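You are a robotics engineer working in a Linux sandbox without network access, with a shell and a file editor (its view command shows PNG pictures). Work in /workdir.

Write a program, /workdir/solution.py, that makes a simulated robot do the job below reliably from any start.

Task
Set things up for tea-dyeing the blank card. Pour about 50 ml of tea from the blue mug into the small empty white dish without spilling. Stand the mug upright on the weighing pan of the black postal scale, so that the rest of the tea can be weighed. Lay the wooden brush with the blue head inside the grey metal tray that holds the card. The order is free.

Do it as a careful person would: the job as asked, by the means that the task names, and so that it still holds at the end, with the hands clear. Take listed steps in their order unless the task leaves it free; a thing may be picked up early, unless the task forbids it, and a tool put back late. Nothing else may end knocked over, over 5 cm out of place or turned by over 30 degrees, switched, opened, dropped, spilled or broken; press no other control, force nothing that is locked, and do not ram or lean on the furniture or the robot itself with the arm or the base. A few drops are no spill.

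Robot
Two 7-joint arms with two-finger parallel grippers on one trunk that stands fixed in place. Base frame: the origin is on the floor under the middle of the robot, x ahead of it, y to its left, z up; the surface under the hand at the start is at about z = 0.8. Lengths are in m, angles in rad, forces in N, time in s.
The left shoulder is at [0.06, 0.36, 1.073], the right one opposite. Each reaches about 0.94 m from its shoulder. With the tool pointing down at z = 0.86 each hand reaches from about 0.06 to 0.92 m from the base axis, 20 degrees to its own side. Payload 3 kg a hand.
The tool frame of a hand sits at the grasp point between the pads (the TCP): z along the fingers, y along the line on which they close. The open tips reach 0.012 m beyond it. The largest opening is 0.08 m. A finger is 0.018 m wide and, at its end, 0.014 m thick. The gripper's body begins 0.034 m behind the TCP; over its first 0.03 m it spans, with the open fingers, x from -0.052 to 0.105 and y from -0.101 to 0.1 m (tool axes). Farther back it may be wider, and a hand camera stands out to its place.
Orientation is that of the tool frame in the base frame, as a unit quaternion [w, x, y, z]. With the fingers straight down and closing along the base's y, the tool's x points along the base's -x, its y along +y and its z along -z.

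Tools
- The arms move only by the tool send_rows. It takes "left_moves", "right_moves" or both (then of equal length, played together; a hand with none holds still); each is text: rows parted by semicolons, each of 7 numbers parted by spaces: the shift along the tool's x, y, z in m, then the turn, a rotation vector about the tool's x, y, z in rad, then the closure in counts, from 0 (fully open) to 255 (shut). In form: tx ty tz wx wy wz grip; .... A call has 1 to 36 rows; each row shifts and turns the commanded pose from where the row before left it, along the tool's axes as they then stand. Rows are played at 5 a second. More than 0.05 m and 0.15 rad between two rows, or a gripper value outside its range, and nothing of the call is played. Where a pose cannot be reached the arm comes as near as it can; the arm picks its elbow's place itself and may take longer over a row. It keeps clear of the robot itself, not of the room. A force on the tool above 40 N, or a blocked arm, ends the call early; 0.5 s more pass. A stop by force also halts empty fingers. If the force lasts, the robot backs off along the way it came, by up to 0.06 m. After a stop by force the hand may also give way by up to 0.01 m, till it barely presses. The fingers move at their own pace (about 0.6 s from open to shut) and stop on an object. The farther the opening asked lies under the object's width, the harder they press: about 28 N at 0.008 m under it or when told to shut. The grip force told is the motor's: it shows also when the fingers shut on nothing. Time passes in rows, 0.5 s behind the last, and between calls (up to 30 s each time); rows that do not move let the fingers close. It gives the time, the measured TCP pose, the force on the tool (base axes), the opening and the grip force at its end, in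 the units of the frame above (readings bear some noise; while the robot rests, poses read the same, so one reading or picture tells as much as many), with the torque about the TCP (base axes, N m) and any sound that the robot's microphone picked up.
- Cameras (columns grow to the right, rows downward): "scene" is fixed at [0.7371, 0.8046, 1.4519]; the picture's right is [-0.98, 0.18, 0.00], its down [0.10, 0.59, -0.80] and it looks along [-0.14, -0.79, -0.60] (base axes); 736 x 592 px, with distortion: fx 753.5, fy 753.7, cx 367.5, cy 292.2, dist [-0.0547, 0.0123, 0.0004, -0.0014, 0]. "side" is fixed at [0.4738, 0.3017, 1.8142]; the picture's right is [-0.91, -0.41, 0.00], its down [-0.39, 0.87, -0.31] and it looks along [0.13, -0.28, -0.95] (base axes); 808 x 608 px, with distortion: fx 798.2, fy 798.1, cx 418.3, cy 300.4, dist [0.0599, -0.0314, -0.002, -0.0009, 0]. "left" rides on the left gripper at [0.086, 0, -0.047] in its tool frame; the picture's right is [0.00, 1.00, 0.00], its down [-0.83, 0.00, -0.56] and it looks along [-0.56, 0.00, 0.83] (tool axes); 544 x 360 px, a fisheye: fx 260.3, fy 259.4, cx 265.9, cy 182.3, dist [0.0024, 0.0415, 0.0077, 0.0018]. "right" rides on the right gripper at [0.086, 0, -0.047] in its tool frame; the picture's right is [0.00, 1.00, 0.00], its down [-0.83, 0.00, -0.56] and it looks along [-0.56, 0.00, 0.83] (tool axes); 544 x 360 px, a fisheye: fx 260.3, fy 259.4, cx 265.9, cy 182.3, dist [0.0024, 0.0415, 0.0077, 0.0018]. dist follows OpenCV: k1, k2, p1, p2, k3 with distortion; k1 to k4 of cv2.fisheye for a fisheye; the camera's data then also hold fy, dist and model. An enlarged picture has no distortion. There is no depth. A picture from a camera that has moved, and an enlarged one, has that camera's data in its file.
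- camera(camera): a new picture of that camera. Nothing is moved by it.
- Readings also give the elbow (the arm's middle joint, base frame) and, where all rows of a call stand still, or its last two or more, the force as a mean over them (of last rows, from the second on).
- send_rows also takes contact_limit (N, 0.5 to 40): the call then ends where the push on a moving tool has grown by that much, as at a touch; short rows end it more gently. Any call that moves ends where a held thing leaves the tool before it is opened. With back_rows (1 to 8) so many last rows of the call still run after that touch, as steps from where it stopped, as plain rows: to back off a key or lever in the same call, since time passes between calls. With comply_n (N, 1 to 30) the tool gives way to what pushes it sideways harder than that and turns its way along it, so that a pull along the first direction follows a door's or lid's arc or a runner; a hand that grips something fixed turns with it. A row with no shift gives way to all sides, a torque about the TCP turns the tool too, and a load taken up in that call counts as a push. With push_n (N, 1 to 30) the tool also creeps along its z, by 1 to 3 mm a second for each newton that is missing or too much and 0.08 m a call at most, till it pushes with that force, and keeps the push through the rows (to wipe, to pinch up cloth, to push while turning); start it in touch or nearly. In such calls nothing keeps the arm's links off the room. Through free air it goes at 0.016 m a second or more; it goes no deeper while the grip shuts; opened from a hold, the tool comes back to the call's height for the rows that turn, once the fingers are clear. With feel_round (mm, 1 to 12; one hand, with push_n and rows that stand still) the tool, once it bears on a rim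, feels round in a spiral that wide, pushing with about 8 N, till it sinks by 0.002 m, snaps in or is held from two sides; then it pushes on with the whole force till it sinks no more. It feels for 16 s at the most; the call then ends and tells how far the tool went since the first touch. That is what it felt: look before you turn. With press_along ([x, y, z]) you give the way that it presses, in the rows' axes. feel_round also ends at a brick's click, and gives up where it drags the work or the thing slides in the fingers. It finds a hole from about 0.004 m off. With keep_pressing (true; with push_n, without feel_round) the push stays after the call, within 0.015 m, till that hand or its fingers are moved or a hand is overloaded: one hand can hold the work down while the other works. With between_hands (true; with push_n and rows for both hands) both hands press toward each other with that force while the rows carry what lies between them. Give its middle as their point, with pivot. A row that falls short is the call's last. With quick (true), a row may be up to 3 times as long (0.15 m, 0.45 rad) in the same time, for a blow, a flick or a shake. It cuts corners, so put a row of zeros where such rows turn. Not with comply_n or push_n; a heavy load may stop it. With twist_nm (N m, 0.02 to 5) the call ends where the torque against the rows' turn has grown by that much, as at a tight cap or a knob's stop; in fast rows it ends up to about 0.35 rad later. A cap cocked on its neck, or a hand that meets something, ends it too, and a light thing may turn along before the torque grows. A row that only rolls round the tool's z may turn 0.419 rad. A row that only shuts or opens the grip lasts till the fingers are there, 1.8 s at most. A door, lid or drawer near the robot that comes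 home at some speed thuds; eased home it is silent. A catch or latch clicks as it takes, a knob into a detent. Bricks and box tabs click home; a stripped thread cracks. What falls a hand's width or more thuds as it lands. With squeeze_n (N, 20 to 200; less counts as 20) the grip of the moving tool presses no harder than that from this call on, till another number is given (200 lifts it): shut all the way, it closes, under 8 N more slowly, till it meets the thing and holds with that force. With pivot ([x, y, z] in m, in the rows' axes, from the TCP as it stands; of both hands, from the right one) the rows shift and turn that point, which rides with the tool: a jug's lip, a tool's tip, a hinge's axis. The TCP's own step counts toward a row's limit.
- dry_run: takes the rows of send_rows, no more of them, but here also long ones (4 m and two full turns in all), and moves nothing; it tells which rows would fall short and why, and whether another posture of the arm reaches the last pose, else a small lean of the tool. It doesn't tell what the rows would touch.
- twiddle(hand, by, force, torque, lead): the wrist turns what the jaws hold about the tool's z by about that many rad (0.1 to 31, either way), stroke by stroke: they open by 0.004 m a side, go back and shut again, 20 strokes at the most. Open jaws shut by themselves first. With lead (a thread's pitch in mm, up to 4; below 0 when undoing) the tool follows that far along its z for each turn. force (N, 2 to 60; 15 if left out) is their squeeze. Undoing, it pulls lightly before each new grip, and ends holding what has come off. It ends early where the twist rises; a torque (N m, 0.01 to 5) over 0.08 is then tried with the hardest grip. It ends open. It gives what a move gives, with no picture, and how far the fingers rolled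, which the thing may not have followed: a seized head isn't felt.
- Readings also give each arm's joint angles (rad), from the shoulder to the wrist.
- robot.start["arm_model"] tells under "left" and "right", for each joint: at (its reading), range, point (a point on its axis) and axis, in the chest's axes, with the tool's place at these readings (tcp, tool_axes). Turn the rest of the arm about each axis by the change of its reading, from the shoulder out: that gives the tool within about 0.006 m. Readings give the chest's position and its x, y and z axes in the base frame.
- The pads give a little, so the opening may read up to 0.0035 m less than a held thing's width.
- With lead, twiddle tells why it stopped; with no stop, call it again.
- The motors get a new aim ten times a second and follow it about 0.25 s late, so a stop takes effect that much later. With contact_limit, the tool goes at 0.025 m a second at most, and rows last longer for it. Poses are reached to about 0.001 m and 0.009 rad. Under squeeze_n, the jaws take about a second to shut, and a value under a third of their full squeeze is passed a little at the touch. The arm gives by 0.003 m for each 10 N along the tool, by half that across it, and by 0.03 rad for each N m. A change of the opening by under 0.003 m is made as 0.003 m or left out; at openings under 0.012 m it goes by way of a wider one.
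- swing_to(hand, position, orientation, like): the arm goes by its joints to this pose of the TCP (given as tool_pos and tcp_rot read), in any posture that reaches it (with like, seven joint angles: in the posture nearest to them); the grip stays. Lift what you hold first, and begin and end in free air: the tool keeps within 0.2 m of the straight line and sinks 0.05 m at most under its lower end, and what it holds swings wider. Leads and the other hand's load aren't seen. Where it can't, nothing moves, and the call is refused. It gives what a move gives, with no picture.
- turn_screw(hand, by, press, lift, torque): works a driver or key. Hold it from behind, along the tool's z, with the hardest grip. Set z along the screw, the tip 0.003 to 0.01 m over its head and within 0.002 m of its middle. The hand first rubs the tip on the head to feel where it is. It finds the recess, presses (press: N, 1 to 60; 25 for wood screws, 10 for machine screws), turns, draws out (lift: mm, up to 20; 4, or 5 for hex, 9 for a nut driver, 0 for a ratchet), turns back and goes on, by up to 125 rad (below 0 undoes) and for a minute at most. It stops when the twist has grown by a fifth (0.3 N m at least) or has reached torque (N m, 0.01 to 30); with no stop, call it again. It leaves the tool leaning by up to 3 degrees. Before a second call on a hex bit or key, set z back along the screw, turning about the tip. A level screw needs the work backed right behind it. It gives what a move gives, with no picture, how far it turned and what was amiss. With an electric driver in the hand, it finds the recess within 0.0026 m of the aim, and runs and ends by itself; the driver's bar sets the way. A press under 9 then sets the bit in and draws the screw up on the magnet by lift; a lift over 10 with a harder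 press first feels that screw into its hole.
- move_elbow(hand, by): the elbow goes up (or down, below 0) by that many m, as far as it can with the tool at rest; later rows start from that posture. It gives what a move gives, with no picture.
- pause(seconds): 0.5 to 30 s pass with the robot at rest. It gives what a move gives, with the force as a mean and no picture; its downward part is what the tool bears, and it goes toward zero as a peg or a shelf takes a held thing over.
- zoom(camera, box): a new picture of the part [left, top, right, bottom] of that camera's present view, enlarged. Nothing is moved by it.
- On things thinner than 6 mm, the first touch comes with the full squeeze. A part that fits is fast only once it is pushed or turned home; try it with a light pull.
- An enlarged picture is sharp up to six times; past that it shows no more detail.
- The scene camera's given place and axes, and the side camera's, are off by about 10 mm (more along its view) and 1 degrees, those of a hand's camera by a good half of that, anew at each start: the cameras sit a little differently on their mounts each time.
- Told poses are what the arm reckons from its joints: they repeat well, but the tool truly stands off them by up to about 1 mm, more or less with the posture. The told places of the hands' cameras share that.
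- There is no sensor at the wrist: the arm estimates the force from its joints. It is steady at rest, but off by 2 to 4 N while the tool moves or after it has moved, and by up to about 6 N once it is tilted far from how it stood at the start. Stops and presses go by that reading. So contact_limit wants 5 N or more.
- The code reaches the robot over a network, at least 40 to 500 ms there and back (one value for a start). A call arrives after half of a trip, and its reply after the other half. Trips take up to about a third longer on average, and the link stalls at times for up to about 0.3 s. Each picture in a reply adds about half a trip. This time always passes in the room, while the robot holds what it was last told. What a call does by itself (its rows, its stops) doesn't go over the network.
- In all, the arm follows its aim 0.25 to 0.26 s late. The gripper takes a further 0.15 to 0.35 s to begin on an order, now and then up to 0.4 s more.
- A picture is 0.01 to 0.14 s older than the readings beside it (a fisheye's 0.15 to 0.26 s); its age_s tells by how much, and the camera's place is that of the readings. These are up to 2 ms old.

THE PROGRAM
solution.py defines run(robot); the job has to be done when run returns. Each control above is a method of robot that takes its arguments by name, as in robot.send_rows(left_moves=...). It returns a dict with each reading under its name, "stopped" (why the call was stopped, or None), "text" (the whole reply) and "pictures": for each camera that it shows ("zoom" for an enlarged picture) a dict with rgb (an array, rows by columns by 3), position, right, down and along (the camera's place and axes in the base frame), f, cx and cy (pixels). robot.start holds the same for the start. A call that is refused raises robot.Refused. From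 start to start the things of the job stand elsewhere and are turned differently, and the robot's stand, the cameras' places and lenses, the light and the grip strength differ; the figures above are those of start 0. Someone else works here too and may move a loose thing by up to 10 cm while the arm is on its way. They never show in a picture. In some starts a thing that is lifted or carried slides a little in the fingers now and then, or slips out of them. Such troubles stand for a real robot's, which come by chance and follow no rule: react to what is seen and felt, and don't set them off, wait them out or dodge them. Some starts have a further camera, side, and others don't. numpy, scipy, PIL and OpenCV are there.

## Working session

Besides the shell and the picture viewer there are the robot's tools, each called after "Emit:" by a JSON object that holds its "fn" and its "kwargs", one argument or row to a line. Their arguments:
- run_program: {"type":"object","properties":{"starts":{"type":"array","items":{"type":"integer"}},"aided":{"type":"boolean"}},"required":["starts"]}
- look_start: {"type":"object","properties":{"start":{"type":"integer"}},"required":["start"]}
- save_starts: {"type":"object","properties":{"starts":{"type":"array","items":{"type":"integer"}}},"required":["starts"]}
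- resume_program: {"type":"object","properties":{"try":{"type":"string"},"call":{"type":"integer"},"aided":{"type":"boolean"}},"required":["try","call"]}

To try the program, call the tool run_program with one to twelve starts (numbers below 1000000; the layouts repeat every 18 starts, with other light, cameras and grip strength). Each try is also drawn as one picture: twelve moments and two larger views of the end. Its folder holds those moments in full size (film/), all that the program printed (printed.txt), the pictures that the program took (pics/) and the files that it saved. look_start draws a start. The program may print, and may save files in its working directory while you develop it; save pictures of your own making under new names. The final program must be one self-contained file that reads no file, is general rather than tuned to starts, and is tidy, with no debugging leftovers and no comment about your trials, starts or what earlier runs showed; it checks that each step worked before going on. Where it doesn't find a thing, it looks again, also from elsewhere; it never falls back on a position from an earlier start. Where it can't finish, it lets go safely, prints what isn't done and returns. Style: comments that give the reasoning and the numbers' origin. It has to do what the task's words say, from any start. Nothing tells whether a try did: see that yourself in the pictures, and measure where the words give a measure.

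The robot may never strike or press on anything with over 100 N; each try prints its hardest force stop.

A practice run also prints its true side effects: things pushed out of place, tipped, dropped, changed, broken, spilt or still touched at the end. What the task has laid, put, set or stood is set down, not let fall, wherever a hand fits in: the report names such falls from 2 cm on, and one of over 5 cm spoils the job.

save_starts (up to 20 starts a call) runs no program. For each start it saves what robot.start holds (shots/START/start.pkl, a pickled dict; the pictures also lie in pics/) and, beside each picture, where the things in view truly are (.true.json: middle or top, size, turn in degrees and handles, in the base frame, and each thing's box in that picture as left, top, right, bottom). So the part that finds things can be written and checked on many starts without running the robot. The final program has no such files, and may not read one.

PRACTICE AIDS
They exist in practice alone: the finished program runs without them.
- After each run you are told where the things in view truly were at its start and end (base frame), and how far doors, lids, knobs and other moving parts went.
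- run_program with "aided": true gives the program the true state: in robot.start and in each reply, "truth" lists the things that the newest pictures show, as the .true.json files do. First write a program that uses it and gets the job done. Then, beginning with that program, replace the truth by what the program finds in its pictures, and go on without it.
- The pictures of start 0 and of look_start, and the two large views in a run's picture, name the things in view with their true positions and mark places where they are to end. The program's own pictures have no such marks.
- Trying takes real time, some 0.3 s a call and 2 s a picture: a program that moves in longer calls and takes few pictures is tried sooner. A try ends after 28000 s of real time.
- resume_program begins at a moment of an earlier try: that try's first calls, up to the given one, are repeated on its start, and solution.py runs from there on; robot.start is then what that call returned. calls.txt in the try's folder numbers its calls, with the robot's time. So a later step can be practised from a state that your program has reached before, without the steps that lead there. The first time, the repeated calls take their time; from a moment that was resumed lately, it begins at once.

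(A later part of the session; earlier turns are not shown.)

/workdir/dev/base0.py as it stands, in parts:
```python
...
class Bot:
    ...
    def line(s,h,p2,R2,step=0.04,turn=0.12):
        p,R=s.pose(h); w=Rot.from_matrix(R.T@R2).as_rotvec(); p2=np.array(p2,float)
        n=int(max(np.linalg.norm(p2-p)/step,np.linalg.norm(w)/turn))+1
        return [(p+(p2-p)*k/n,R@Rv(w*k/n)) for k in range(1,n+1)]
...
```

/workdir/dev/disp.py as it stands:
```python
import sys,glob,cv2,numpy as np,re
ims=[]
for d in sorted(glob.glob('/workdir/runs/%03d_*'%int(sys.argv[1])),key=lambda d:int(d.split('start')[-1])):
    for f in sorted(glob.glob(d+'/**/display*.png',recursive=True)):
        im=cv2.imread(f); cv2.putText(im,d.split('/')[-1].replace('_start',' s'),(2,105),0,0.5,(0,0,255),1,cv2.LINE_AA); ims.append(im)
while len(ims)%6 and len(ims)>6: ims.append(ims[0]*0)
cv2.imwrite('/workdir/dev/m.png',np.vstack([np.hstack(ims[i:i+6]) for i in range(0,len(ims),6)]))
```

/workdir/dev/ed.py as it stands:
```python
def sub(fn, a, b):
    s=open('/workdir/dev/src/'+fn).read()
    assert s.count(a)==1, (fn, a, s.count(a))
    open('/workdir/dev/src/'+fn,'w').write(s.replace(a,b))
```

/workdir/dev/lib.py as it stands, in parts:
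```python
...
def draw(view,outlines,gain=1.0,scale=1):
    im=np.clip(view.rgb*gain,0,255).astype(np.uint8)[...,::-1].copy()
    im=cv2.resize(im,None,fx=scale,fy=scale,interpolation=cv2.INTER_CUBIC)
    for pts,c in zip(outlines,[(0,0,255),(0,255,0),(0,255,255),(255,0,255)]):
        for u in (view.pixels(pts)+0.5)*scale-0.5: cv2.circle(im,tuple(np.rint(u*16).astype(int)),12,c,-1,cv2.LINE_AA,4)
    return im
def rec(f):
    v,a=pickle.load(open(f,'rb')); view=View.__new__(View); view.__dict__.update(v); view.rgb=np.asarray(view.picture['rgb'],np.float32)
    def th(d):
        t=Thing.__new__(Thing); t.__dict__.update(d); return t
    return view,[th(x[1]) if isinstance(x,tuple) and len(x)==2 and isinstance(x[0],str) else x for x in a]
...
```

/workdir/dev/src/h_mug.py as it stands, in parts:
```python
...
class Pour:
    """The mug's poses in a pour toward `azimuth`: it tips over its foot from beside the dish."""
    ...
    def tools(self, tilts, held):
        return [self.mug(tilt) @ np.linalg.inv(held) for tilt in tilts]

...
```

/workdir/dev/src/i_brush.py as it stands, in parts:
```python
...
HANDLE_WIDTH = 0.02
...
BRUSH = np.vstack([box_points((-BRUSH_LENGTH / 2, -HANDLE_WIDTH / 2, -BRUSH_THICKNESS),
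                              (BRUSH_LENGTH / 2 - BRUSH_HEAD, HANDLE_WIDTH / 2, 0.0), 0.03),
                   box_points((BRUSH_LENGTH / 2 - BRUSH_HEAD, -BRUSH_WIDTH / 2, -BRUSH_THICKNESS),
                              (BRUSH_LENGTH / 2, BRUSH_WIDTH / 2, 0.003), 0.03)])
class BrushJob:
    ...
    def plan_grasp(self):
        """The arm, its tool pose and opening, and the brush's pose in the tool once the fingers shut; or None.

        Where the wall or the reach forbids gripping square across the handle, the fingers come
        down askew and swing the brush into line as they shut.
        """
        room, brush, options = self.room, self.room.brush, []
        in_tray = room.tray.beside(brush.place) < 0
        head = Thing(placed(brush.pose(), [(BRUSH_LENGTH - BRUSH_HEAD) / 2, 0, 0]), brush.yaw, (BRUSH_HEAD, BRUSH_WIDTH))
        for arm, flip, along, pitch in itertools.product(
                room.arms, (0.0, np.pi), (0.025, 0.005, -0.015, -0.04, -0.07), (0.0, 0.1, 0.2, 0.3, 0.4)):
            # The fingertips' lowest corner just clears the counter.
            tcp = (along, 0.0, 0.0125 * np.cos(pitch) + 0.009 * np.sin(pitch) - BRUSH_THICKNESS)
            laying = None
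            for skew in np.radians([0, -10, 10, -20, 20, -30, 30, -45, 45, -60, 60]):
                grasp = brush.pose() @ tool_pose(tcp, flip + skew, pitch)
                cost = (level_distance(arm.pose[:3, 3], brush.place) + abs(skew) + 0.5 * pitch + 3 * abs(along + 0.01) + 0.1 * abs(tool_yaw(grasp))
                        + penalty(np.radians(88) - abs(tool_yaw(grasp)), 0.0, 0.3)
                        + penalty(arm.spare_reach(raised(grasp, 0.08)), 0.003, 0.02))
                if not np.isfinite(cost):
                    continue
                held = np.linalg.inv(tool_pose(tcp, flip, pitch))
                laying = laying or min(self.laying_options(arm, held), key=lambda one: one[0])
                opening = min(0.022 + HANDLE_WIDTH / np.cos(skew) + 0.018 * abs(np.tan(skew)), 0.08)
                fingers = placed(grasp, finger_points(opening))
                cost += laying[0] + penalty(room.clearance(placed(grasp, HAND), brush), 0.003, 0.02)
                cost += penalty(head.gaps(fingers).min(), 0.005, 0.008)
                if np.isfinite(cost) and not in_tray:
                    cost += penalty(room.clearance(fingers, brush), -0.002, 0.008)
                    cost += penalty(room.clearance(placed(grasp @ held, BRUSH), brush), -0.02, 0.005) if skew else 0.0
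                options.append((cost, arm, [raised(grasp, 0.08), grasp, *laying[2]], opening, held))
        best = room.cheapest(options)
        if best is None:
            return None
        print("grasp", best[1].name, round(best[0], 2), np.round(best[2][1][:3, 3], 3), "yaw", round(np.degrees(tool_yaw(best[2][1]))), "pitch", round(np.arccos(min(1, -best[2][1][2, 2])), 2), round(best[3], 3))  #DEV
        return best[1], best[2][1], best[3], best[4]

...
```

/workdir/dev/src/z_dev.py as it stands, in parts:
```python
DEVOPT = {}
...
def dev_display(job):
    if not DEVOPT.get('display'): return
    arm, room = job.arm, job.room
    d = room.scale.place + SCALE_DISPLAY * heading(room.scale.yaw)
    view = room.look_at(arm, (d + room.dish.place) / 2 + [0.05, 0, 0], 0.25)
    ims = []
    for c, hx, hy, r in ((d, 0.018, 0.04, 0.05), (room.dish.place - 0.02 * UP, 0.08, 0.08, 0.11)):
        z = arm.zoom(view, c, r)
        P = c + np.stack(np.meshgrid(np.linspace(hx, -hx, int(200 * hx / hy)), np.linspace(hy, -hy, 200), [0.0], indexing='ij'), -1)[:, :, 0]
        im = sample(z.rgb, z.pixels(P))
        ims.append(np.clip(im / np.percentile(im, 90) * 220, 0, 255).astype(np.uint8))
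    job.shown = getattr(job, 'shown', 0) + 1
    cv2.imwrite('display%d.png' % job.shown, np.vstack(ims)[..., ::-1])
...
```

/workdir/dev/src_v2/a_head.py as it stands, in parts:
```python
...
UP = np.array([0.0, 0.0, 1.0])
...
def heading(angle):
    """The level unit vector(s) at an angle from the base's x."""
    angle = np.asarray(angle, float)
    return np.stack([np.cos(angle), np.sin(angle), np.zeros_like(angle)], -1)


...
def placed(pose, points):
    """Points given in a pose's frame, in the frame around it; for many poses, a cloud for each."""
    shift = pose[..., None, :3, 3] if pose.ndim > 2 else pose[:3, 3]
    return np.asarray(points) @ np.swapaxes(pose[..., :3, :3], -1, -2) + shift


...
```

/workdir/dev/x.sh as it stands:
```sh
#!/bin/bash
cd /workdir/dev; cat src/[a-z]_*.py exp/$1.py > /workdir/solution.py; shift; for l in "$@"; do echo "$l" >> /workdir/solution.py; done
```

Emit:
{"fn": "run_program", "kwargs": {
  "starts": [3611,3606,3614]
}}

```text
start 3611: the program ran to its end; ended at 203 s after 122 calls; force stops 0; side effects: none; picture: runs/027_start3611/film.png
truly, at the start (base frame, m): mug middle [0.805, 0.082, 0.847], turned 136.0 degrees; dye dish middle [0.58, 0.046, 0.815], turned -90.0 degrees; postal scale pan top [0.628, 0.186, 0.818], turned -90.0 degrees; paste brush middle [0.865, -0.154, 0.806], turned 117.0 degrees; dyeing tray top [0.646, -0.133, 0.802], turned -168.0 degrees; postal scale middle [0.61, 0.186, 0.809], turned -90.0 degrees; postal scale tare button middle [0.524, 0.131, 0.819], slid to -0.0 (shut 0.0, open 0.002); wax pellet middle [0.629, 0.401, 0.805], turned -39.0 degrees; wax pellet middle [0.651, 0.404, 0.805], turned 29.0 degrees; wax pellet middle [0.669, 0.406, 0.805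], turned 97.0 degrees; wax pellet middle [0.631, 0.423, 0.805], turned -56.0 degrees; wax pellet middle [0.649, 0.424, 0.805], turned 12.0 degrees; wax pellet middle [0.671, 0.422, 0.805], turned 80.0 degrees; wax pellet tray middle [0.65, 0.43, 0.806], turned -90.0 degrees; wax pellet middle [0.633, 0.442, 0.805], turned -73.0 degrees; wax pellet middle [0.647, 0.439, 0.805], turned -5.0 degrees
truly, at the end (base frame, m): mug middle [0.611, 0.196, 0.865], turned 140.0 degrees; dye dish middle [0.58, 0.046, 0.815], turned -90.0 degrees; postal scale pan top [0.628, 0.186, 0.818], turned -90.0 degrees; paste brush middle [0.611, -0.145, 0.808], turned 164.0 degrees; dyeing tray top [0.621, -0.144, 0.802], turned -171.0 degrees; bee seal die middle [0.55, 0.51, 0.844], turned -90.0 degrees; sponge middle [0.59, -0.35, 0.816]; stone tile middle [0.56, 0.62, 0.804], turned -90.0 degrees; wax pellet middle [0.629, 0.401, 0.805], turned -39.0 degrees; wax pellet tray middle [0.65, 0.43, 0.806], turned -90.0 degrees; dyeing tray middle [0.621, -0.144, 0.807], turned -171.0 degrees; blank dyeing card middle [0.626, -0.143, 0.802], turned -168.0 degrees; wax warmer switch middle [0.689, 0.56, 0.822], turned to 8.0 degrees (shut 8.0, open -8.0)
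truly, parts that move: postal scale tare button slides from 0 (shut) to 2 (open) mm: -0 at the start, -0 to -0 on the way, -0 at the end; spray bottle trigger turns from 0 (shut) to 20 (open) degrees: -0 at the start, -0 to -0 on the way, -0 at the end; right supply cupboard door turns from 0 (shut) to 108 (open) degrees: 0 at the start, 0 to 0 on the way, 0 at the end; wax warmer switch turns from 8 (shut) to -8 (open) degrees: 8 at the start, 8 to 8 on the way, 8 at the end

start 3606: the program ran to its end; ended at 167 s after 85 calls; force stops 0; side effects: none; picture: runs/027_start3606/film.png
truly, at the start (base frame, m): mug middle [0.813, -0.008, 0.847], turned -162.0 degrees; dye dish middle [0.53, 0.018, 0.815], turned -90.0 degrees; postal scale pan top [0.578, 0.158, 0.818], turned -90.0 degrees; paste brush middle [0.764, -0.216, 0.806], turned -57.0 degrees; dyeing tray top [0.56, -0.162, 0.802], turned -90.0 degrees; spray bottle trigger middle [0.78, -0.382, 0.98], turned to -0.0 degrees (shut 0.0, open 20.0); spray bottle middle [0.78, -0.413, 0.912], turned -90.0 degrees; sponge middle [0.54, -0.35, 0.816]; postal scale tare button middle [0.474, 0.103, 0.819], slid to -0.0 (shut 0.0, open 0.002); postal scale middle [0.56, 0.158, 0.809], turned -90.0 degrees; dyeing tray middle [0.56, -0.162, 0.807], turned -90.0 degrees; blank dyeing card middle [0.56, -0.162, 0.802], turned -87.0 degrees; paste tin middle [0.79, 0.238, 0.811], turned -90.0 degrees; wax pellet middle [0.579, 0.401, 0.805], turned -39.0 degrees; wax pellet tray middle [0.6, 0.43, 0.806], turned -90.0 degrees; wax pellet middle [0.583, 0.442, 0.805], turned -73.0 degrees
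truly, at the end (base frame, m): mug middle [0.568, 0.141, 0.865], turned -131.0 degrees; dye dish middle [0.53, 0.018, 0.815], turned -90.0 degrees; postal scale pan top [0.578, 0.158, 0.818], turned -90.0 degrees; paste brush middle [0.561, -0.158, 0.808], turned 64.0 degrees; dyeing tray top [0.56, -0.162, 0.802], turned -90.0 degrees; bee seal die middle [0.5, 0.51, 0.844], turned -90.0 degrees; sponge middle [0.54, -0.35, 0.816]; stone tile middle [0.51, 0.62, 0.804], turned -90.0 degrees; wax pellet tray middle [0.6, 0.43, 0.806], turned -90.0 degrees; dyeing tray middle [0.56, -0.162, 0.807], turned -90.0 degrees; blank dyeing card middle [0.56, -0.162, 0.802], turned -87.0 degrees; wax warmer switch middle [0.639, 0.56, 0.822], turned to 8.0 degrees (shut 8.0, open -8.0); spray bottle trigger middle [0.78, -0.382, 0.98], turned to -0.0 degrees (shut 0.0, open 20.0); melting spoon middle [0.7, 0.618, 0.852], turned -90.0 degrees
truly, parts that move: spray bottle trigger turns from 0 (shut) to 20 (open) degrees: -0 at the start, -0 to -0 on the way, -0 at the end; postal scale tare button slides from 0 (shut) to 2 (open) mm: -0 at the start, -0 to -0 on the way, -0 at the end; wax warmer switch turns from 8 (shut) to -8 (open) degrees: 8 at the start, 8 to 8 on the way, 8 at the end; right supply cupboard door turns from 0 (shut) to 108 (open) degrees: 0 at the start, 0 to 0 on the way, 0 at the end; left supply cupboard door turns from 0 (shut) to 108 (open) degrees: 0 at the start, 0 to 0 on the way, 0 at the end

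start 3614: the program ran to its end; ended at 150 s after 86 calls; force stops 0; side effects: none; picture: runs/027_start3614/film.png
truly, at the start (base frame, m): mug middle [0.803, 0.103, 0.847], turned 110.0 degrees; dye dish middle [0.53, 0.031, 0.815], turned -90.0 degrees; postal scale pan top [0.578, 0.171, 0.818], turned -90.0 degrees; paste brush middle [0.745, -0.084, 0.806], turned 111.0 degrees; dyeing tray top [0.56, -0.149, 0.802], turned -90.0 degrees; sponge middle [0.54, -0.35, 0.816]; dyeing tray middle [0.56, -0.149, 0.807], turned -90.0 degrees; blank dyeing card middle [0.56, -0.149, 0.802], turned -87.0 degrees; spray bottle trigger middle [0.78, -0.368, 0.98], turned to -0.0 degrees (shut 0.0, open 20.0); postal scale middle [0.56, 0.171, 0.809], turned -90.0 degrees; postal scale tare button middle [0.474, 0.116, 0.819], slid to -0.0 (shut 0.0, open 0.002); spray bottle middle [0.78, -0.399, 0.912], turned -90.0 degrees; wax pellet middle [0.601, 0.404, 0.805], turned 29.0 degrees; wax pellet middle [0.619, 0.406, 0.805], turned 97.0 degrees; wax pellet middle [0.581, 0.423, 0.805], turned -56.0 degrees; wax pellet middle [0.599, 0.424, 0.805], turned 12.0 degrees
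truly, at the end (base frame, m): mug middle [0.563, 0.183, 0.865], turned 129.0 degrees; dye dish middle [0.53, 0.031, 0.815], turned -90.0 degrees; postal scale pan top [0.578, 0.171, 0.818], turned -90.0 degrees; paste brush middle [0.556, -0.138, 0.808], turned 115.0 degrees; dyeing tray top [0.56, -0.149, 0.802], turned -90.0 degrees; bee seal die middle [0.5, 0.51, 0.844], turned -90.0 degrees; sponge middle [0.54, -0.35, 0.816]; stone tile middle [0.51, 0.62, 0.804], turned -90.0 degrees; wax pellet tray middle [0.6, 0.43, 0.806], turned -90.0 degrees; blank dyeing card middle [0.56, -0.149, 0.802], turned -87.0 degrees; dyeing tray middle [0.56, -0.149, 0.807], turned -90.0 degrees; wax warmer switch middle [0.639, 0.56, 0.822], turned to 8.0 degrees (shut 8.0, open -8.0); spray bottle trigger middle [0.78, -0.368, 0.98], turned to -0.0 degrees (shut 0.0, open 20.0); melting spoon middle [0.7, 0.618, 0.852], turned -90.0 degrees
truly, parts that move: spray bottle trigger turns from 0 (shut) to 20 (open) degrees: -0 at the start, -0 to -0 on the way, -0 at the end; postal scale tare button slides from 0 (shut) to 2 (open) mm: -0 at the start, -0 to -0 on the way, -0 at the end; right supply cupboard door turns from 0 (shut) to 108 (open) degrees: 0 at the start, 0 to 0 on the way, 0 at the end; wax warmer switch turns from 8 (shut) to -8 (open) degrees: 8 at the start, 8 to 8 on the way, 8 at the end
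```

```bash
cd /workdir/dev && python3 sm.py 27; grep -A40 'again scale' ../runs/027_start3611/log.txt | cut -c1-60,200-300 | tail -32; grep '^slide' ../runs/027_start3611/log.txt; grep -h '^pour' ../runs/027*/log.txt; ls ../runs/027_start3611/film; python3 disp.py 27
```

```text
3606 d.71/1.0 S d.83/0.58 d.31/0.18 am v181.0/0.0 d.77/1.0 Pr z-17 ... d.38/0.14 d.83/0.72 POUR . t0.69 x am v133.0/48.0 as ab w24:1.0 b24:0.96 x Gr(0.66)163 ... t0.87 x at laid0.0157 S-d
3611 d.7/1.0 S d.71/1.0 d.66/0.82 am v181.0/0.0 Pl z-16 .. d.43/0.15 d.72/1.0 POUR .. t0.9 x am v131.2/49.9 as ab w24:1.0 b19:1.0 x Gr(2.83)156 x DETOUR ab w24:1.0 b20:1.0 x Gr(0.47)192 .. t0.82 x at laid-0.0049 ab w24:1.0 b15:1.0 x Gr(0.33)158 . t0.73 x at laid0.0174 S-d
3614 d.64/1.0 S d.7/1.0 d.78/1.0 am v180.1/0.0 Pl z-12 ... d.43/0.18 d.78/1.0 POUR .. t0.74 x am v132.1/48.0 as ab w24:1.0 b15:1.0 x Gr(0.69)162 .. t0.84 x at laid0.0106 S-d
touch [-0.0006  0.0002 -0.0004] [0.1, 2.7, -0.9]
shut 0.0156
stopped right 102.3 stopped in row 3 (right hand): the held 
detour [0.013 0.013 0.014 0.018]
again brush (array([ 0.8472, -0.1839,  0.808 ]), 154, 1.82)
grasp right 0.47 [ 0.843 -0.182  0.814] yaw -26 pitch 0.2 0.
shows wood 24 1.0
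shows blue 20 1.0
stopped right 123.5 stopped in row 9 (right hand): the force.4, 2.4, -1.3]
touch [ 0.      0.0002 -0.0004] [0.4, 2.4, -1.3]
shut 0.0192
leg 131.1 0.145 [ 0.718 -0.24   0.84 ] 0.0192
leg 134.1 0.145 [ 0.635 -0.136  0.84 ] 0.0192
there [ 0.002 -0.006  0.   ] 0.82 [ 0.002 -0.006  0.   ] 0.8
stopped right 139.4 stopped in row 19 (right hand): the forc.7, 3.1, -0.6]
lay [ 0.6355 -0.1352  0.8172] 0.0192 [0.7, 3.1, -0.6]
again tray (array([ 0.616, -0.146,  0.814]), 9, 0.79)
laid [ 0.6408 -0.1389  0.808 ] 167 -0.0049
again brush (array([ 0.6415, -0.1382,  0.808 ]), 167, 1.87)
grasp right 0.33 [ 0.656 -0.142  0.812] yaw -13 pitch 0.0 0.
shows wood 24 1.0
shows blue 15 1.0
stopped right 161.4 stopped in row 7 (right hand): the force.7, 1.3, 0.2]
touch [ 0.0005 -0.      0.0024] [1.7, 1.3, 0.2]
shut 0.0158
leg 168.1 0.029 [ 0.63  -0.151  0.84 ] 0.0156
there [0.002 0.    0.   ] 0.73 [0.002 0.    0.   ] 0.73
stopped right 173.7 stopped in row 19 (right hand): the forc.0, 1.3, 0.0]
lay [ 0.6304 -0.1506  0.8161] 0.0156 [1.0, 1.3, 0.0]
again tray (array([ 0.616, -0.146,  0.814]), 9, 0.83)
laid [ 0.6145 -0.1485  0.808 ] 164 0.0174
wall 0.930 scale (0.608 0.184 0) tray (0.618 -0.146 9) dish 262 0)']
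pour 57.0 [42.5 60.5  2.6]
pour 44.2 [42.5 60.5  1.9]
pour 47.3 [42.7 60.6  4.2]
00_0s.png
01_22s.png
02_35s.png
03_58s.png
04_70s.png
05_89s.png
06_101s.png
07_121s.png
08_134s.png
09_159s.png
10_178s.png
11_203s.png
```

View /workdir/dev/m.png

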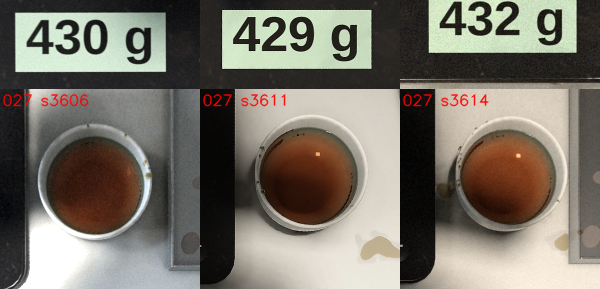

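```bash
cd /workdir/dev && python3 - <<'EOF'
from ed import sub
sub('i_brush.py', '[0, -10, 10, -20, 20, -30, 30, -45, 45, -60, 60]', '[0, -10, 10, -20, 20]')
sub('i_brush.py', 'brush), -0.02, 0.005) if skew', 'brush), 0.002, 0.01) if skew')
sub('i_brush.py', '''        Where the wall or the reach forbids gripping square across the handle, the fingers come
        down askew and swing the brush into line as they shut.''', '''        Where the wall or the reach forbids gripping square across the handle, the fingers come
        down a little askew and swing the brush into line as they shut.''')
sub('i_brush.py', "opening = min(0.022 + HANDLE_WIDTH / np.cos(skew) + 0.018 * abs(np.tan(skew)), 0.08)", "opening = 0.022 + (HANDLE_WIDTH + 0.018 * abs(np.sin(skew))) / np.cos(skew)")
EOF
OMP_NUM_THREADS=1 python3 t11.py | grep -v ': $' | sed 's/ low[0-9]*//g; s/ y-0//g'; rm -f log.txt
```

```text
 0 wall-x 0.070 yaw   66: [s-56,-21 p0.3 y-20] 0/0 [s-30,0 p0.3 y-20] 0/0 [s-56,21 p0.5] 0/2
 1 wall-x 0.110 yaw  -97: [s46,39 p0.1] 10/0 [s-85,31 p0.4] 10/0 X(24) [s-28,10 p0.1] 10/0 X(26) [s-85,31 p0.1] 10/0
 2 wall-x 0.079 yaw  -74: [s-60,0 p0.1] 0/0 [s-69,58 p0.3] 0/0
 4 wall-x 0.170 yaw  -90: [s-23,19 p0.1] 20/0 [s-46,39 p0.1] 20/0 [s46,39 p0.1] 20/0
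 5 wall-x 0.102 yaw    9: [s-16,89 p0.4 y-20] 0/0
 7 wall-x 0.092 yaw  120: [s-56,21 p0.3] 0/0 [s-56,21 p0.3] 0/0
 9 wall-x 0.161 yaw   78: [s-56,21 p0.6 y-20] 10/1
10 wall-x 0.115 yaw  108: [s-60,0 p0.1] 0/0 [s-56,21 p0.1] 0/0 [s-60,0 p0.1] 0/0 [s-69,58 p0.1] 0/0 [s-46,39 p0.1] 0/0 [s-46,-39 p0.1] 0/0 [s-46,-39 p0.1] 0/0 [s-56,21 p0.1] 0/0
11 wall-x 0.065 yaw  117: [s-46,39 p0.3] 0/2 [s-16,89 p0.1] 0/2 [s-30,52 p0.1] 0/2 [s-60,0 p0.6 y-20] 10/3
12 wall-x 0.134 yaw  -94: [s-46,-39 p0.1] 10/0 [s-85,31 p0.4] 10/0 [s-85,31 p0.3] 10/0 [s-46,39 p0.1] 10/0 [s-85,31 p0.4] 10/0 [s28,-10 p0.1] 10/0
13 wall-x 0.231 yaw  -97: [s-45,-78 p0.3 y40] 10/0 [s-45,-78 p0.1 y40] 10/0 [s-45,-78 p0.3 y40] 10/0
14 wall-x 0.135 yaw  111: [s-46,-39 p0.1] 0/0 [s-56,21 p0.1] 0/0 [s-46,-39 p0.1] 0/0 [s-60,0 p0.1] 0/0
15 wall-x 0.124 yaw   58: [s-46,-39 p0.3 y-20] 0/1
71.82012796401978
```

```bash
cd /workdir/dev && python3 - <<'EOF'
from ed import sub
sub('z_dev.py', "(room.dish.place - 0.02 * UP, 0.08, 0.08, 0.11)", "(room.dish.place - 0.025 * UP, 0.11, 0.11, 0.15)")
sub('z_dev.py', "    job.shown =", """    for az, col in zip(DEVOPT.get('marks', ()), ((255, 0, 0), (0, 160, 0))):
        u = -heading(az)[1::-1]
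        cv2.line(ims[1], tuple((100 - 92 * u).astype(int).tolist()), tuple((100 - 100 * u).astype(int).tolist()), col, 2)
    job.shown =""")
EOF
cat > exp/stamp.py <<'EOF'
def stream(self, held, droop):
    deepest = np.maximum.accumulate(self.tilts) - self.tilts[0]
    tilts = self.tilts + 0.75 * np.clip(droop, 0.0, 0.1) * deepest / deepest[-1]
    az0, out = self.azimuth, []
    share = np.clip((np.arange(len(tilts)) - 7) / (len(tilts) - 14), 0, 1)
    share = share ** 2 * (3 - 2 * share)
    for tilt, s in zip(tilts, share):
        self.azimuth = az0 + 0.6 * s
        out += self.tools([tilt], held)
    DEVOPT['marks'] = (az0, self.azimuth)
    return out
Pour.stream = stream
EOF
./x.sh stamp "DEVOPT.update(record=True,display=True)"
```

```text
(no output)
```

Emit:
{"fn": "run_program", "kwargs": {
  "starts": [3611,3601,3602,3610,3613,3614]
}}

```text
start 3611: the program ran to its end; ended at 166 s after 94 calls; force stops 0; side effects: none; picture: runs/028_start3611/film.png
truly, at the start (base frame, m): mug middle [0.805, 0.082, 0.847], turned 136.0 degrees; dye dish middle [0.58, 0.046, 0.815], turned -90.0 degrees; postal scale pan top [0.628, 0.186, 0.818], turned -90.0 degrees; paste brush middle [0.865, -0.154, 0.806], turned 117.0 degrees; dyeing tray top [0.646, -0.133, 0.802], turned -168.0 degrees; postal scale middle [0.61, 0.186, 0.809], turned -90.0 degrees; postal scale tare button middle [0.524, 0.131, 0.819], slid to -0.0 (shut 0.0, open 0.002); wax pellet middle [0.629, 0.401, 0.805], turned -39.0 degrees; wax pellet middle [0.651, 0.404, 0.805], turned 29.0 degrees; wax pellet middle [0.669, 0.406, 0.805], turned 97.0 degrees; wax pellet middle [0.631, 0.423, 0.805], turned -56.0 degrees; wax pellet middle [0.649, 0.424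, 0.805], turned 12.0 degrees; wax pellet middle [0.671, 0.422, 0.805], turned 80.0 degrees; wax pellet tray middle [0.65, 0.43, 0.806], turned -90.0 degrees; wax pellet middle [0.633, 0.442, 0.805], turned -73.0 degrees; wax pellet middle [0.647, 0.439, 0.805], turned -5.0 degrees
truly, at the end (base frame, m): mug middle [0.611, 0.195, 0.865], turned 140.0 degrees; dye dish middle [0.58, 0.046, 0.815], turned -90.0 degrees; postal scale pan top [0.628, 0.186, 0.818], turned -90.0 degrees; paste brush middle [0.642, -0.135, 0.808], turned 168.0 degrees; dyeing tray top [0.646, -0.133, 0.802], turned -168.0 degrees; bee seal die middle [0.55, 0.51, 0.844], turned -90.0 degrees; sponge middle [0.59, -0.35, 0.816]; stone tile middle [0.56, 0.62, 0.804], turned -90.0 degrees; wax pellet middle [0.629, 0.401, 0.805], turned -39.0 degrees; wax pellet tray middle [0.65, 0.43, 0.806], turned -90.0 degrees; wax warmer switch middle [0.689, 0.56, 0.822], turned to 8.0 degrees (shut 8.0, open -8.0); dyeing tray middle [0.646, -0.133, 0.807], turned -168.0 degrees; blank dyeing card middle [0.646, -0.133, 0.802], turned -164.0 degrees
truly, parts that move: postal scale tare button slides from 0 (shut) to 2 (open) mm: -0 at the start, -0 to -0 on the way, -0 at the end; spray bottle trigger turns from 0 (shut) to 20 (open) degrees: -0 at the start, -0 to -0 on the way, -0 at the end; right supply cupboard door turns from 0 (shut) to 108 (open) degrees: 0 at the start, 0 to 0 on the way, 0 at the end; wax warmer switch turns from 8 (shut) to -8 (open) degrees: 8 at the start, 8 to 8 on the way, 8 at the end

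start 3601: the program ran to its end; ended at 230 s after 127 calls; force stops 0; side effects: none; picture: runs/028_start3601/film.png
truly, at the start (base frame, m): mug middle [0.811, 0.073, 0.847], turned 141.0 degrees; dye dish middle [0.547, 0.121, 0.815], turned -163.0 degrees; postal scale pan top [0.578, 0.276, 0.818], turned -90.0 degrees; paste brush middle [0.77, -0.126, 0.806], turned -97.0 degrees; dyeing tray top [0.569, -0.109, 0.802], turned -97.0 degrees; spray bottle trigger middle [0.78, -0.264, 0.98], turned to -0.0 degrees (shut 0.0, open 20.0); spray bottle middle [0.78, -0.295, 0.912], turned -90.0 degrees; postal scale middle [0.56, 0.276, 0.809], turned -90.0 degrees; postal scale tare button middle [0.474, 0.221, 0.819], slid to -0.0 (shut 0.0, open 0.002); dyeing tray middle [0.569, -0.109, 0.807], turned -97.0 degrees; blank dyeing card middle [0.569, -0.109, 0.802], turned -94.0 degrees; sponge middle [0.54, -0.35, 0.816]; wax pellet middle [0.579, 0.401, 0.805], turned -39.0 degrees; wax pellet middle [0.601, 0.404, 0.805], turned 29.0 degrees; wax pellet middle [0.619, 0.406, 0.805], turned 97.0 degrees; wax pellet middle [0.581, 0.423, 0.805], turned -56.0 degrees
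truly, at the end (base frame, m): mug middle [0.567, 0.283, 0.865], turned 142.0 degrees; dye dish middle [0.547, 0.121, 0.815], turned -163.0 degrees; postal scale pan top [0.578, 0.276, 0.818], turned -90.0 degrees; paste brush middle [0.567, -0.113, 0.808], turned -123.0 degrees; dyeing tray top [0.569, -0.109, 0.802], turned -97.0 degrees; bee seal die middle [0.5, 0.51, 0.844], turned -90.0 degrees; sponge middle [0.54, -0.35, 0.816]; wax pellet middle [0.579, 0.401, 0.805], turned -39.0 degrees; stone tile middle [0.51, 0.62, 0.804], turned -90.0 degrees; wax pellet tray middle [0.6, 0.43, 0.806], turned -90.0 degrees; wax pellet middle [0.601, 0.404, 0.805], turned 29.0 degrees; postal scale tare button middle [0.474, 0.221, 0.819], slid to -0.0 (shut 0.0, open 0.002); postal scale middle [0.56, 0.276, 0.809], turned -90.0 degrees; wax pellet middle [0.619, 0.406, 0.805], turned 97.0 degrees; wax warmer switch middle [0.639, 0.56, 0.822], turned to 8.0 degrees (shut 8.0, open -8.0); dyeing tray middle [0.569, -0.109, 0.807], turned -97.0 degrees
truly, parts that move: spray bottle trigger turns from 0 (shut) to 20 (open) degrees: -0 at the start, -0 to -0 on the way, -0 at the end; postal scale tare button slides from 0 (shut) to 2 (open) mm: -0 at the start, -0 to -0 on the way, -0 at the end; right supply cupboard door turns from 0 (shut) to 108 (open) degrees: 0 at the start, 0 to 0 on the way, 0 at the end; wax warmer switch turns from 8 (shut) to -8 (open) degrees: 8 at the start, 8 to 8 on the way, 8 at the end

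start 3602: the program ran to its end; ended at 132 s after 85 calls; force stops 0; side effects: none; picture: runs/028_start3602/film.png
truly, at the start (base frame, m): mug middle [0.824, 0.059, 0.847], turned -66.0 degrees; dye dish middle [0.629, 0.007, 0.815], turned 94.0 degrees; postal scale pan top [0.615, 0.17, 0.818], turned -90.0 degrees; paste brush middle [0.801, -0.206, 0.806], turned -74.0 degrees; dyeing tray top [0.545, -0.185, 0.802], turned 83.0 degrees; spray bottle trigger middle [0.817, -0.369, 0.98], turned to -0.0 degrees (shut 0.0, open 20.0); sponge middle [0.54, -0.4, 0.816]; dyeing tray middle [0.545, -0.185, 0.807], turned 83.0 degrees; blank dyeing card middle [0.545, -0.185, 0.802], turned 86.0 degrees; wax pellet middle [0.579, 0.351, 0.805], turned -39.0 degrees; wax pellet middle [0.601, 0.354, 0.805], turned 29.0 degrees; wax pellet middle [0.619, 0.356, 0.805], turned 97.0 degrees; postal scale middle [0.597, 0.17, 0.809], turned -90.0 degrees; wax pellet middle [0.581, 0.373, 0.805], turned -56.0 degrees; wax pellet middle [0.599, 0.374, 0.805], turned 12.0 degrees; wax pellet middle [0.621, 0.372, 0.805], turned 80.0 degrees
truly, at the end (base frame, m): mug middle [0.624, 0.153, 0.865], turned -59.0 degrees; dye dish middle [0.629, 0.007, 0.815], turned 94.0 degrees; postal scale pan top [0.615, 0.17, 0.818], turned -90.0 degrees; paste brush middle [0.547, -0.183, 0.808], turned 58.0 degrees; dyeing tray top [0.545, -0.185, 0.802], turned 83.0 degrees; bee seal die middle [0.5, 0.46, 0.844], turned -90.0 degrees; sponge middle [0.54, -0.4, 0.816]; stone tile middle [0.51, 0.57, 0.804], turned -90.0 degrees; dyeing tray middle [0.545, -0.185, 0.807], turned 83.0 degrees; blank dyeing card middle [0.545, -0.185, 0.802],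 turned 86.0 degrees; wax pellet tray middle [0.6, 0.38, 0.806], turned -90.0 degrees; wax warmer switch middle [0.639, 0.51, 0.822], turned to 8.0 degrees (shut 8.0, open -8.0); melting spoon middle [0.7, 0.568, 0.852], turned -90.0 degrees; wax warmer middle [0.687, 0.553, 0.826], turned -90.0 degrees
truly, parts that move: spray bottle trigger turns from 0 (shut) to 20 (open) degrees: -0 at the start, -0 to -0 on the way, -0 at the end; postal scale tare button slides from 0 (shut) to 2 (open) mm: -0 at the start, -0 to -0 on the way, -0 at the end; right supply cupboard door turns from 0 (shut) to 108 (open) degrees: 0 at the start, 0 to 0 on the way, 0 at the end; wax warmer switch turns from 8 (shut) to -8 (open) degrees: 8 at the start, 8 to 8 on the way, 8 at the end

start 3610: the program ran to its end; ended at 139 s after 89 calls; force stops 0; side effects: none; picture: runs/028_start3610/film.png
truly, at the start (base frame, m): mug middle [0.707, 0.192, 0.847], turned 79.0 degrees; dye dish middle [0.48, 0.121, 0.815], turned -90.0 degrees; postal scale pan top [0.528, 0.261, 0.818], turned -90.0 degrees; paste brush middle [0.715, -0.083, 0.806], turned 108.0 degrees; dyeing tray top [0.529, -0.166, 0.802], turned -94.0 degrees; spray bottle trigger middle [0.73, -0.278, 0.98], turned to -0.0 degrees (shut 0.0, open 20.0); postal scale middle [0.51, 0.261, 0.809], turned -90.0 degrees; wax pellet middle [0.529, 0.401, 0.805], turned -39.0 degrees; wax pellet middle [0.551, 0.404, 0.805], turned 29.0 degrees; wax pellet middle [0.531, 0.423, 0.805], turned -56.0 degrees; postal scale tare button middle [0.424, 0.206, 0.819], slid to -0.0 (shut 0.0, open 0.002); bee seal die middle [0.45, 0.51, 0.844], turned -90.0 degrees; wax pellet middle [0.569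, 0.406, 0.805], turned 97.0 degrees; wax pellet middle [0.549, 0.424, 0.805], turned 12.0 degrees; wax pellet middle [0.533, 0.442, 0.805], turned -73.0 degrees; wax pellet tray middle [0.55, 0.43, 0.806], turned -90.0 degrees
truly, at the end (base frame, m): mug middle [0.513, 0.271, 0.865], turned 141.0 degrees; dye dish middle [0.48, 0.121, 0.815], turned -90.0 degrees; postal scale pan top [0.528, 0.261, 0.818], turned -90.0 degrees; paste brush middle [0.525, -0.167, 0.808], turned -118.0 degrees; dyeing tray top [0.529, -0.166, 0.802], turned -94.0 degrees; bee seal die middle [0.45, 0.51, 0.844], turned -90.0 degrees; sponge middle [0.49, -0.35, 0.816]; wax pellet middle [0.533, 0.442, 0.805], turned -73.0 degrees; wax pellet middle [0.531, 0.423, 0.805], turned -56.0 degrees; wax pellet middle [0.534, 0.457, 0.805], turned -90.0 degrees; wax pellet middle [0.529, 0.401, 0.805], turned -39.0 degrees; wax pellet middle [0.547, 0.454, 0.805], turned -22.0 degrees; wax pellet middle [0.547, 0.439, 0.805], turned -5.0 degrees; wax pellet middle [0.549, 0.424, 0.805], turned 12.0 degrees; wax pellet tray middle [0.55, 0.43, 0.806], turned -90.0 degrees; wax pellet middle [0.551, 0.404, 0.805], turned 29.0 degrees
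truly, parts that move: spray bottle trigger turns from 0 (shut) to 20 (open) degrees: -0 at the start, -0 to -0 on the way, -0 at the end; postal scale tare button slides from 0 (shut) to 2 (open) mm: -0 at the start, -0 to -0 on the way, -0 at the end; right supply cupboard door turns from 0 (shut) to 108 (open) degrees: 0 at the start, 0 to 0 on the way, 0 at the end

start 3613: the program ran to its end; ended at 143 s after 89 calls; force stops 0; side effects: none; picture: runs/028_start3613/film.png
truly, at the start (base frame, m): mug middle [0.788, 0.239, 0.847], turned 73.0 degrees; dye dish middle [0.53, 0.197, 0.815], turned -90.0 degrees; postal scale pan top [0.578, 0.337, 0.818], turned -90.0 degrees; paste brush middle [0.649, -0.293, 0.806], turned -97.0 degrees; dyeing tray top [0.56, 0.017, 0.802], turned -90.0 degrees; spray bottle trigger middle [0.78, -0.202, 0.98], turned to -0.0 degrees (shut 0.0, open 20.0); spray bottle middle [0.78, -0.233, 0.912], turned -90.0 degrees; postal scale middle [0.56, 0.337, 0.809], turned -90.0 degrees; postal scale tare button middle [0.474, 0.282, 0.819], slid to -0.0 (shut 0.0, open 0.002); wax pellet middle [0.579, 0.451, 0.805], turned -39.0 degrees; wax pellet middle [0.601, 0.454, 0.805], turned 29.0 degrees; wax pellet middle [0.619, 0.456, 0.805], turned 97.0 degrees; dyeing tray middle [0.56, 0.017, 0.807], turned -90.0 degrees; blank dyeing card middle [0.56, 0.017, 0.802], turned -87.0 degrees; wax pellet middle [0.582, 0.473, 0.805], turned -56.0 degrees; wax pellet middle [0.599, 0.474, 0.805], turned 12.0 degrees
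truly, at the end (base frame, m): mug middle [0.558, 0.345, 0.865], turned 149.0 degrees; dye dish middle [0.53, 0.197, 0.815], turned -90.0 degrees; postal scale pan top [0.578, 0.337, 0.818], turned -90.0 degrees; paste brush middle [0.558, 0.02, 0.808], turned 119.0 degrees; dyeing tray top [0.56, 0.017, 0.802], turned -90.0 degrees; bee seal die middle [0.5, 0.56, 0.844], turned -90.0 degrees; sponge middle [0.54, -0.3, 0.816]; postal scale tare button middle [0.474, 0.282, 0.819], slid to -0.0 (shut 0.0, open 0.002); wax pellet middle [0.579, 0.451, 0.805], turned -39.0 degrees; wax pellet middle [0.582, 0.473, 0.805], turned -56.0 degrees; postal scale middle [0.56, 0.337, 0.809], turned -90.0 degrees; wax pellet middle [0.583, 0.492, 0.805], turned -73.0 degrees; wax pellet middle [0.599, 0.474, 0.805], turned 12.0 degrees; wax pellet middle [0.601, 0.454, 0.805], turned 29.0 degrees; wax pellet tray middle [0.6, 0.48, 0.806], turned -90.0 degrees; wax pellet middle [0.619, 0.456, 0.805], turned 97.0 degrees
truly, parts that move: spray bottle trigger turns from 0 (shut) to 20 (open) degrees: -0 at the start, -0 to -0 on the way, -0 at the end; postal scale tare button slides from 0 (shut) to 2 (open) mm: -0 at the start, -0 to -0 on the way, -0 at the end; right supply cupboard door turns from 0 (shut) to 108 (open) degrees: 0 at the start, 0 to 0 on the way, 0 at the end

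start 3614: the program ran to its end; ended at 153 s after 86 calls; force stops 0; side effects: none; picture: runs/028_start3614/film.png
truly, at the start (base frame, m): mug middle [0.803, 0.103, 0.847], turned 110.0 degrees; dye dish middle [0.53, 0.031, 0.815], turned -90.0 degrees; postal scale pan top [0.578, 0.171, 0.818], turned -90.0 degrees; paste brush middle [0.745, -0.084, 0.806], turned 111.0 degrees; dyeing tray top [0.56, -0.149, 0.802], turned -90.0 degrees; sponge middle [0.54, -0.35, 0.816]; dyeing tray middle [0.56, -0.149, 0.807], turned -90.0 degrees; blank dyeing card middle [0.56, -0.149, 0.802], turned -87.0 degrees; spray bottle trigger middle [0.78, -0.368, 0.98], turned to -0.0 degrees (shut 0.0, open 20.0); postal scale middle [0.56, 0.171, 0.809], turned -90.0 degrees; postal scale tare button middle [0.474, 0.116, 0.819], slid to -0.0 (shut 0.0, open 0.002); spray bottle middle [0.78, -0.399, 0.912], turned -90.0 degrees; wax pellet middle [0.601, 0.404, 0.805], turned 29.0 degrees; wax pellet middle [0.619, 0.406, 0.805], turned 97.0 degrees; wax pellet middle [0.581, 0.423, 0.805], turned -56.0 degrees; wax pellet middle [0.599, 0.424, 0.805], turned 12.0 degrees
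truly, at the end (base frame, m): mug middle [0.563, 0.183, 0.865], turned 127.0 degrees; dye dish middle [0.53, 0.031, 0.815], turned -90.0 degrees; postal scale pan top [0.578, 0.171, 0.818], turned -90.0 degrees; paste brush middle [0.555, -0.139, 0.808], turned 115.0 degrees; dyeing tray top [0.56, -0.149, 0.802], turned -90.0 degrees; bee seal die middle [0.5, 0.51, 0.844], turned -90.0 degrees; sponge middle [0.54, -0.35, 0.816]; stone tile middle [0.51, 0.62, 0.804], turned -90.0 degrees; wax pellet tray middle [0.6, 0.43, 0.806], turned -90.0 degrees; dyeing tray middle [0.56, -0.149, 0.807], turned -90.0 degrees; blank dyeing card middle [0.56, -0.149, 0.802], turned -87.0 degrees; wax warmer switch middle [0.639, 0.56, 0.822], turned to 8.0 degrees (shut 8.0, open -8.0); spray bottle trigger middle [0.78, -0.368, 0.98], turned to -0.0 degrees (shut 0.0, open 20.0); melting spoon middle [0.7, 0.618, 0.852], turned -90.0 degrees
truly, parts that move: spray bottle trigger turns from 0 (shut) to 20 (open) degrees: -0 at the start, -0 to -0 on the way, -0 at the end; postal scale tare button slides from 0 (shut) to 2 (open) mm: -0 at the start, -0 to -0 on the way, -0 at the end; right supply cupboard door turns from 0 (shut) to 108 (open) degrees: 0 at the start, 0 to 0 on the way, 0 at the end; wax warmer switch turns from 8 (shut) to -8 (open) degrees: 8 at the start, 8 to 8 on the way, 8 at the end
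```

```bash
cd /workdir/dev
python3 sm.py 28; grep -h '^slid' ../runs/028*/log.txt; python3 disp.py 28
```

```text
3601 d.72/1.0 S d.61/1.0 d.6/0.63 am v181.0/0.0 Pl z-16 ... d.43/0.21 d.7/1.0 POUR .. t0.84 x am v132.1/49.0 as ab w19:0.0 DETOUR ab ab SLIDE x ab SLIDE x ab SLIDE x ab w24:1.0 b24:1.0 x Gr(0.67)192 .. t0.63 x at laid0.0145 S-d
3602 d.76/1.0 S d.71/1.0 d.78/1.0 am v181.0/0.0 Pl z-16 .. d.71/0.63 POUR .. t0.9 x am v129.3/51.7 as ab w24:1.0 b6:0.49 x Gr(1.8)167 .... t0.71 x at laid0.0173 S-d
3610 d.62/1.0 S d.79/1.0 d.2/1.0 am v183.8/0.0 d.74/1.0 Pl z-15 ... d.41/0.22 d.84/1.0 POUR .. t0.85 x am v136.7/47.1 as ab w24:1.0 b24:1.0 x Gr(0.77)232 .... t0.79 x at laid0.0136 S-d
3611 d.7/1.0 S d.71/1.0 d.65/0.82 am v181.0/0.0 Pl z-17 .. d.38/0.12 d.74/1.0 POUR .. t0.87 x am v133.0/48.0 as ab SLIDE x ab w24:1.0 b24:1.0 x Gr(0.66)226 .. t0.88 x at laid0.0155 S-d
3613 d.82/1.0 S d.79/1.0 d.29/0.23 am v180.1/0.0 d.78/1.0 Pl z-14 ... d.43/0.12 d.72/1.0 POUR .. t0.85 x am v128.4/51.7 as ab w24:1.0 b22:1.0 x Gr(1.25)193 .... t0.9 x at laid0.0185 S-d
3614 d.64/1.0 S d.7/1.0 d.78/1.0 am v180.1/0.0 Pl z-12 ... d.42/0.18 d.78/1.0 POUR .. t0.74 x am v133.0/47.1 as ab w24:1.0 b14:1.0 x Gr(0.69)162 .. t0.84 x at laid0.0114 S-d
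slide right 0.77 [-0.085  0.031  0.   ] [ 0.837 -0.126  0.826] yaw 0 pitch 0.4
slid [-0.0839  0.0319 -0.0023] [0.7, 1.6, 2.1]
slide right 0.29 [-0.069  0.058  0.   ] [ 0.815 -0.117  0.824] yaw 0 pitch 0.1
slid [-0.0694  0.058  -0.0023] [0.0, 0.1, -0.4]
slide right 0.26 [-0.046 -0.039  0.   ] [ 0.798 -0.053  0.821] yaw 0 pitch 0.1
slid [-0.0451 -0.0385  0.0017] [2.0, 2.6, 4.6]
slide right 0.43 [-0.046  0.039  0.   ] [ 0.834 -0.109  0.825] yaw 0 pitch 0.25
slid [-0.0463  0.0388 -0.0004] [0.9, 1.6, 4.2]
```

View /workdir/dev/m.png

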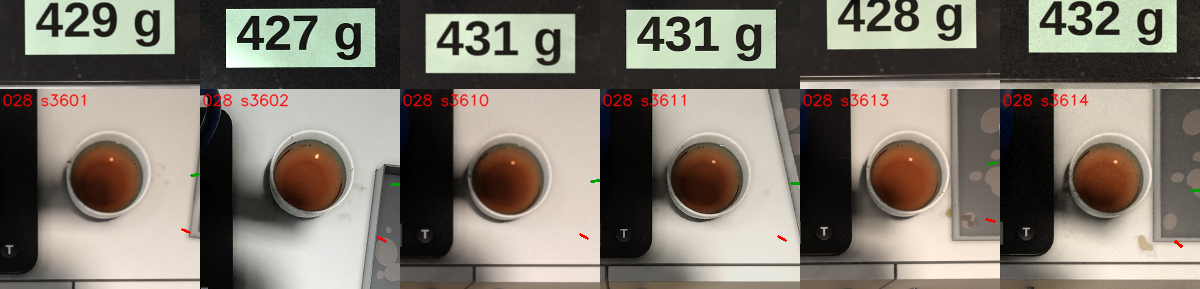

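```bash
cd /workdir/dev && grep -A22 'again scale' ../runs/028_start3601/log.txt | cut -c1-90 | grep -v '^stopped'; grep -A6 'again scale' ../runs/028_start3611/log.txt | cut -c1-90 | grep -v '^stopped';  grep -A6 'again scale' ../runs/028_start3602/log.txt | cut -c1-90; f=$(ls ../runs/028_start3602/rec*shows*); python3 - <<EOF
from lib import *
ims=[]
for f in ["$f"]+sorted(glob.glob('/workdir/runs/028_start3601/rec*shows*')):
    v,a=rec(f); ims.append(draw(v,[placed(a[0],BRUSH)]))
cv2.imwrite('m.png',cv2.resize(np.hstack(ims),None,fx=0.75,fy=0.75,interpolation=cv2.INTER_AREA))
EOF
```

```text
again scale (array([0.554, 0.276, 0.818]), 0, 0.78)
again brush (array([ 0.7704, -0.1256,  0.808 ]), -97, 1.89)
grasp right 1.28 [ 0.77  -0.131  0.813] yaw 63 pitch 0.1 0.05
shows wood 19 0.0
detour [0.013 0.016 0.019 0.022]
again brush (array([ 0.8429, -0.0665,  0.808 ]), -90, 1.87)
again brush (array([ 0.8447, -0.0657,  0.808 ]), -90, 1.87)
slide right 0.77 [-0.085  0.031  0.   ] [ 0.837 -0.126  0.826] yaw 0 pitch 0.4
slid [-0.0839  0.0319 -0.0023] [0.7, 1.6, 2.1]
again brush (array([ 0.8311, -0.0605,  0.808 ]), -103, 1.87)
slide right 0.29 [-0.069  0.058  0.   ] [ 0.815 -0.117  0.824] yaw 0 pitch 0.1
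slid [-0.0694  0.058  -0.0023] [0.0, 0.1, -0.4]
again brush (array([ 0.8059, -0.0269,  0.808 ]), -120, 1.86)
slide right 0.26 [-0.046 -0.039  0.   ] [ 0.798 -0.053  0.821] yaw 0 pitch 0.1
slid [-0.0451 -0.0385  0.0017] [2.0, 2.6, 4.6]
again brush (array([ 0.7619, -0.064 ,  0.808 ]), -120, 1.87)
grasp right 0.67 [ 0.759 -0.068  0.812] yaw 60 pitch 0.0 0.042
shows wood 24 1.0
shows blue 24 1.0
again scale (array([0.61 , 0.186, 0.818]), 0, 0.7)
again brush (array([ 0.865, -0.158,  0.808]), 117, 1.86)
slide right 0.43 [-0.046  0.039  0.   ] [ 0.834 -0.109  0.825] yaw 0 pitch 0.25
slid [-0.0463  0.0388 -0.0004] [0.9, 1.6, 4.2]
again brush (array([ 0.8242, -0.1207,  0.808 ]), 118, 1.86)
grasp right 0.66 [ 0.812 -0.099  0.814] yaw -62 pitch 0.2 0.042
again scale (array([0.596, 0.17 , 0.818]), 0, 0.71)
again brush (array([ 0.8001, -0.2049,  0.808 ]), -73, 1.88)
grasp right 1.8 [ 0.78  -0.138  0.815] yaw -63 pitch 0.4 0.045
shows wood 24 1.0
shows blue 6 0.49
stopped right 87.8 stopped in row 8 (right hand): the force on the tool changed by as much
touch [-0.0007 -0.0003 -0.0003] [0.3, -0.5, 0.9]
```

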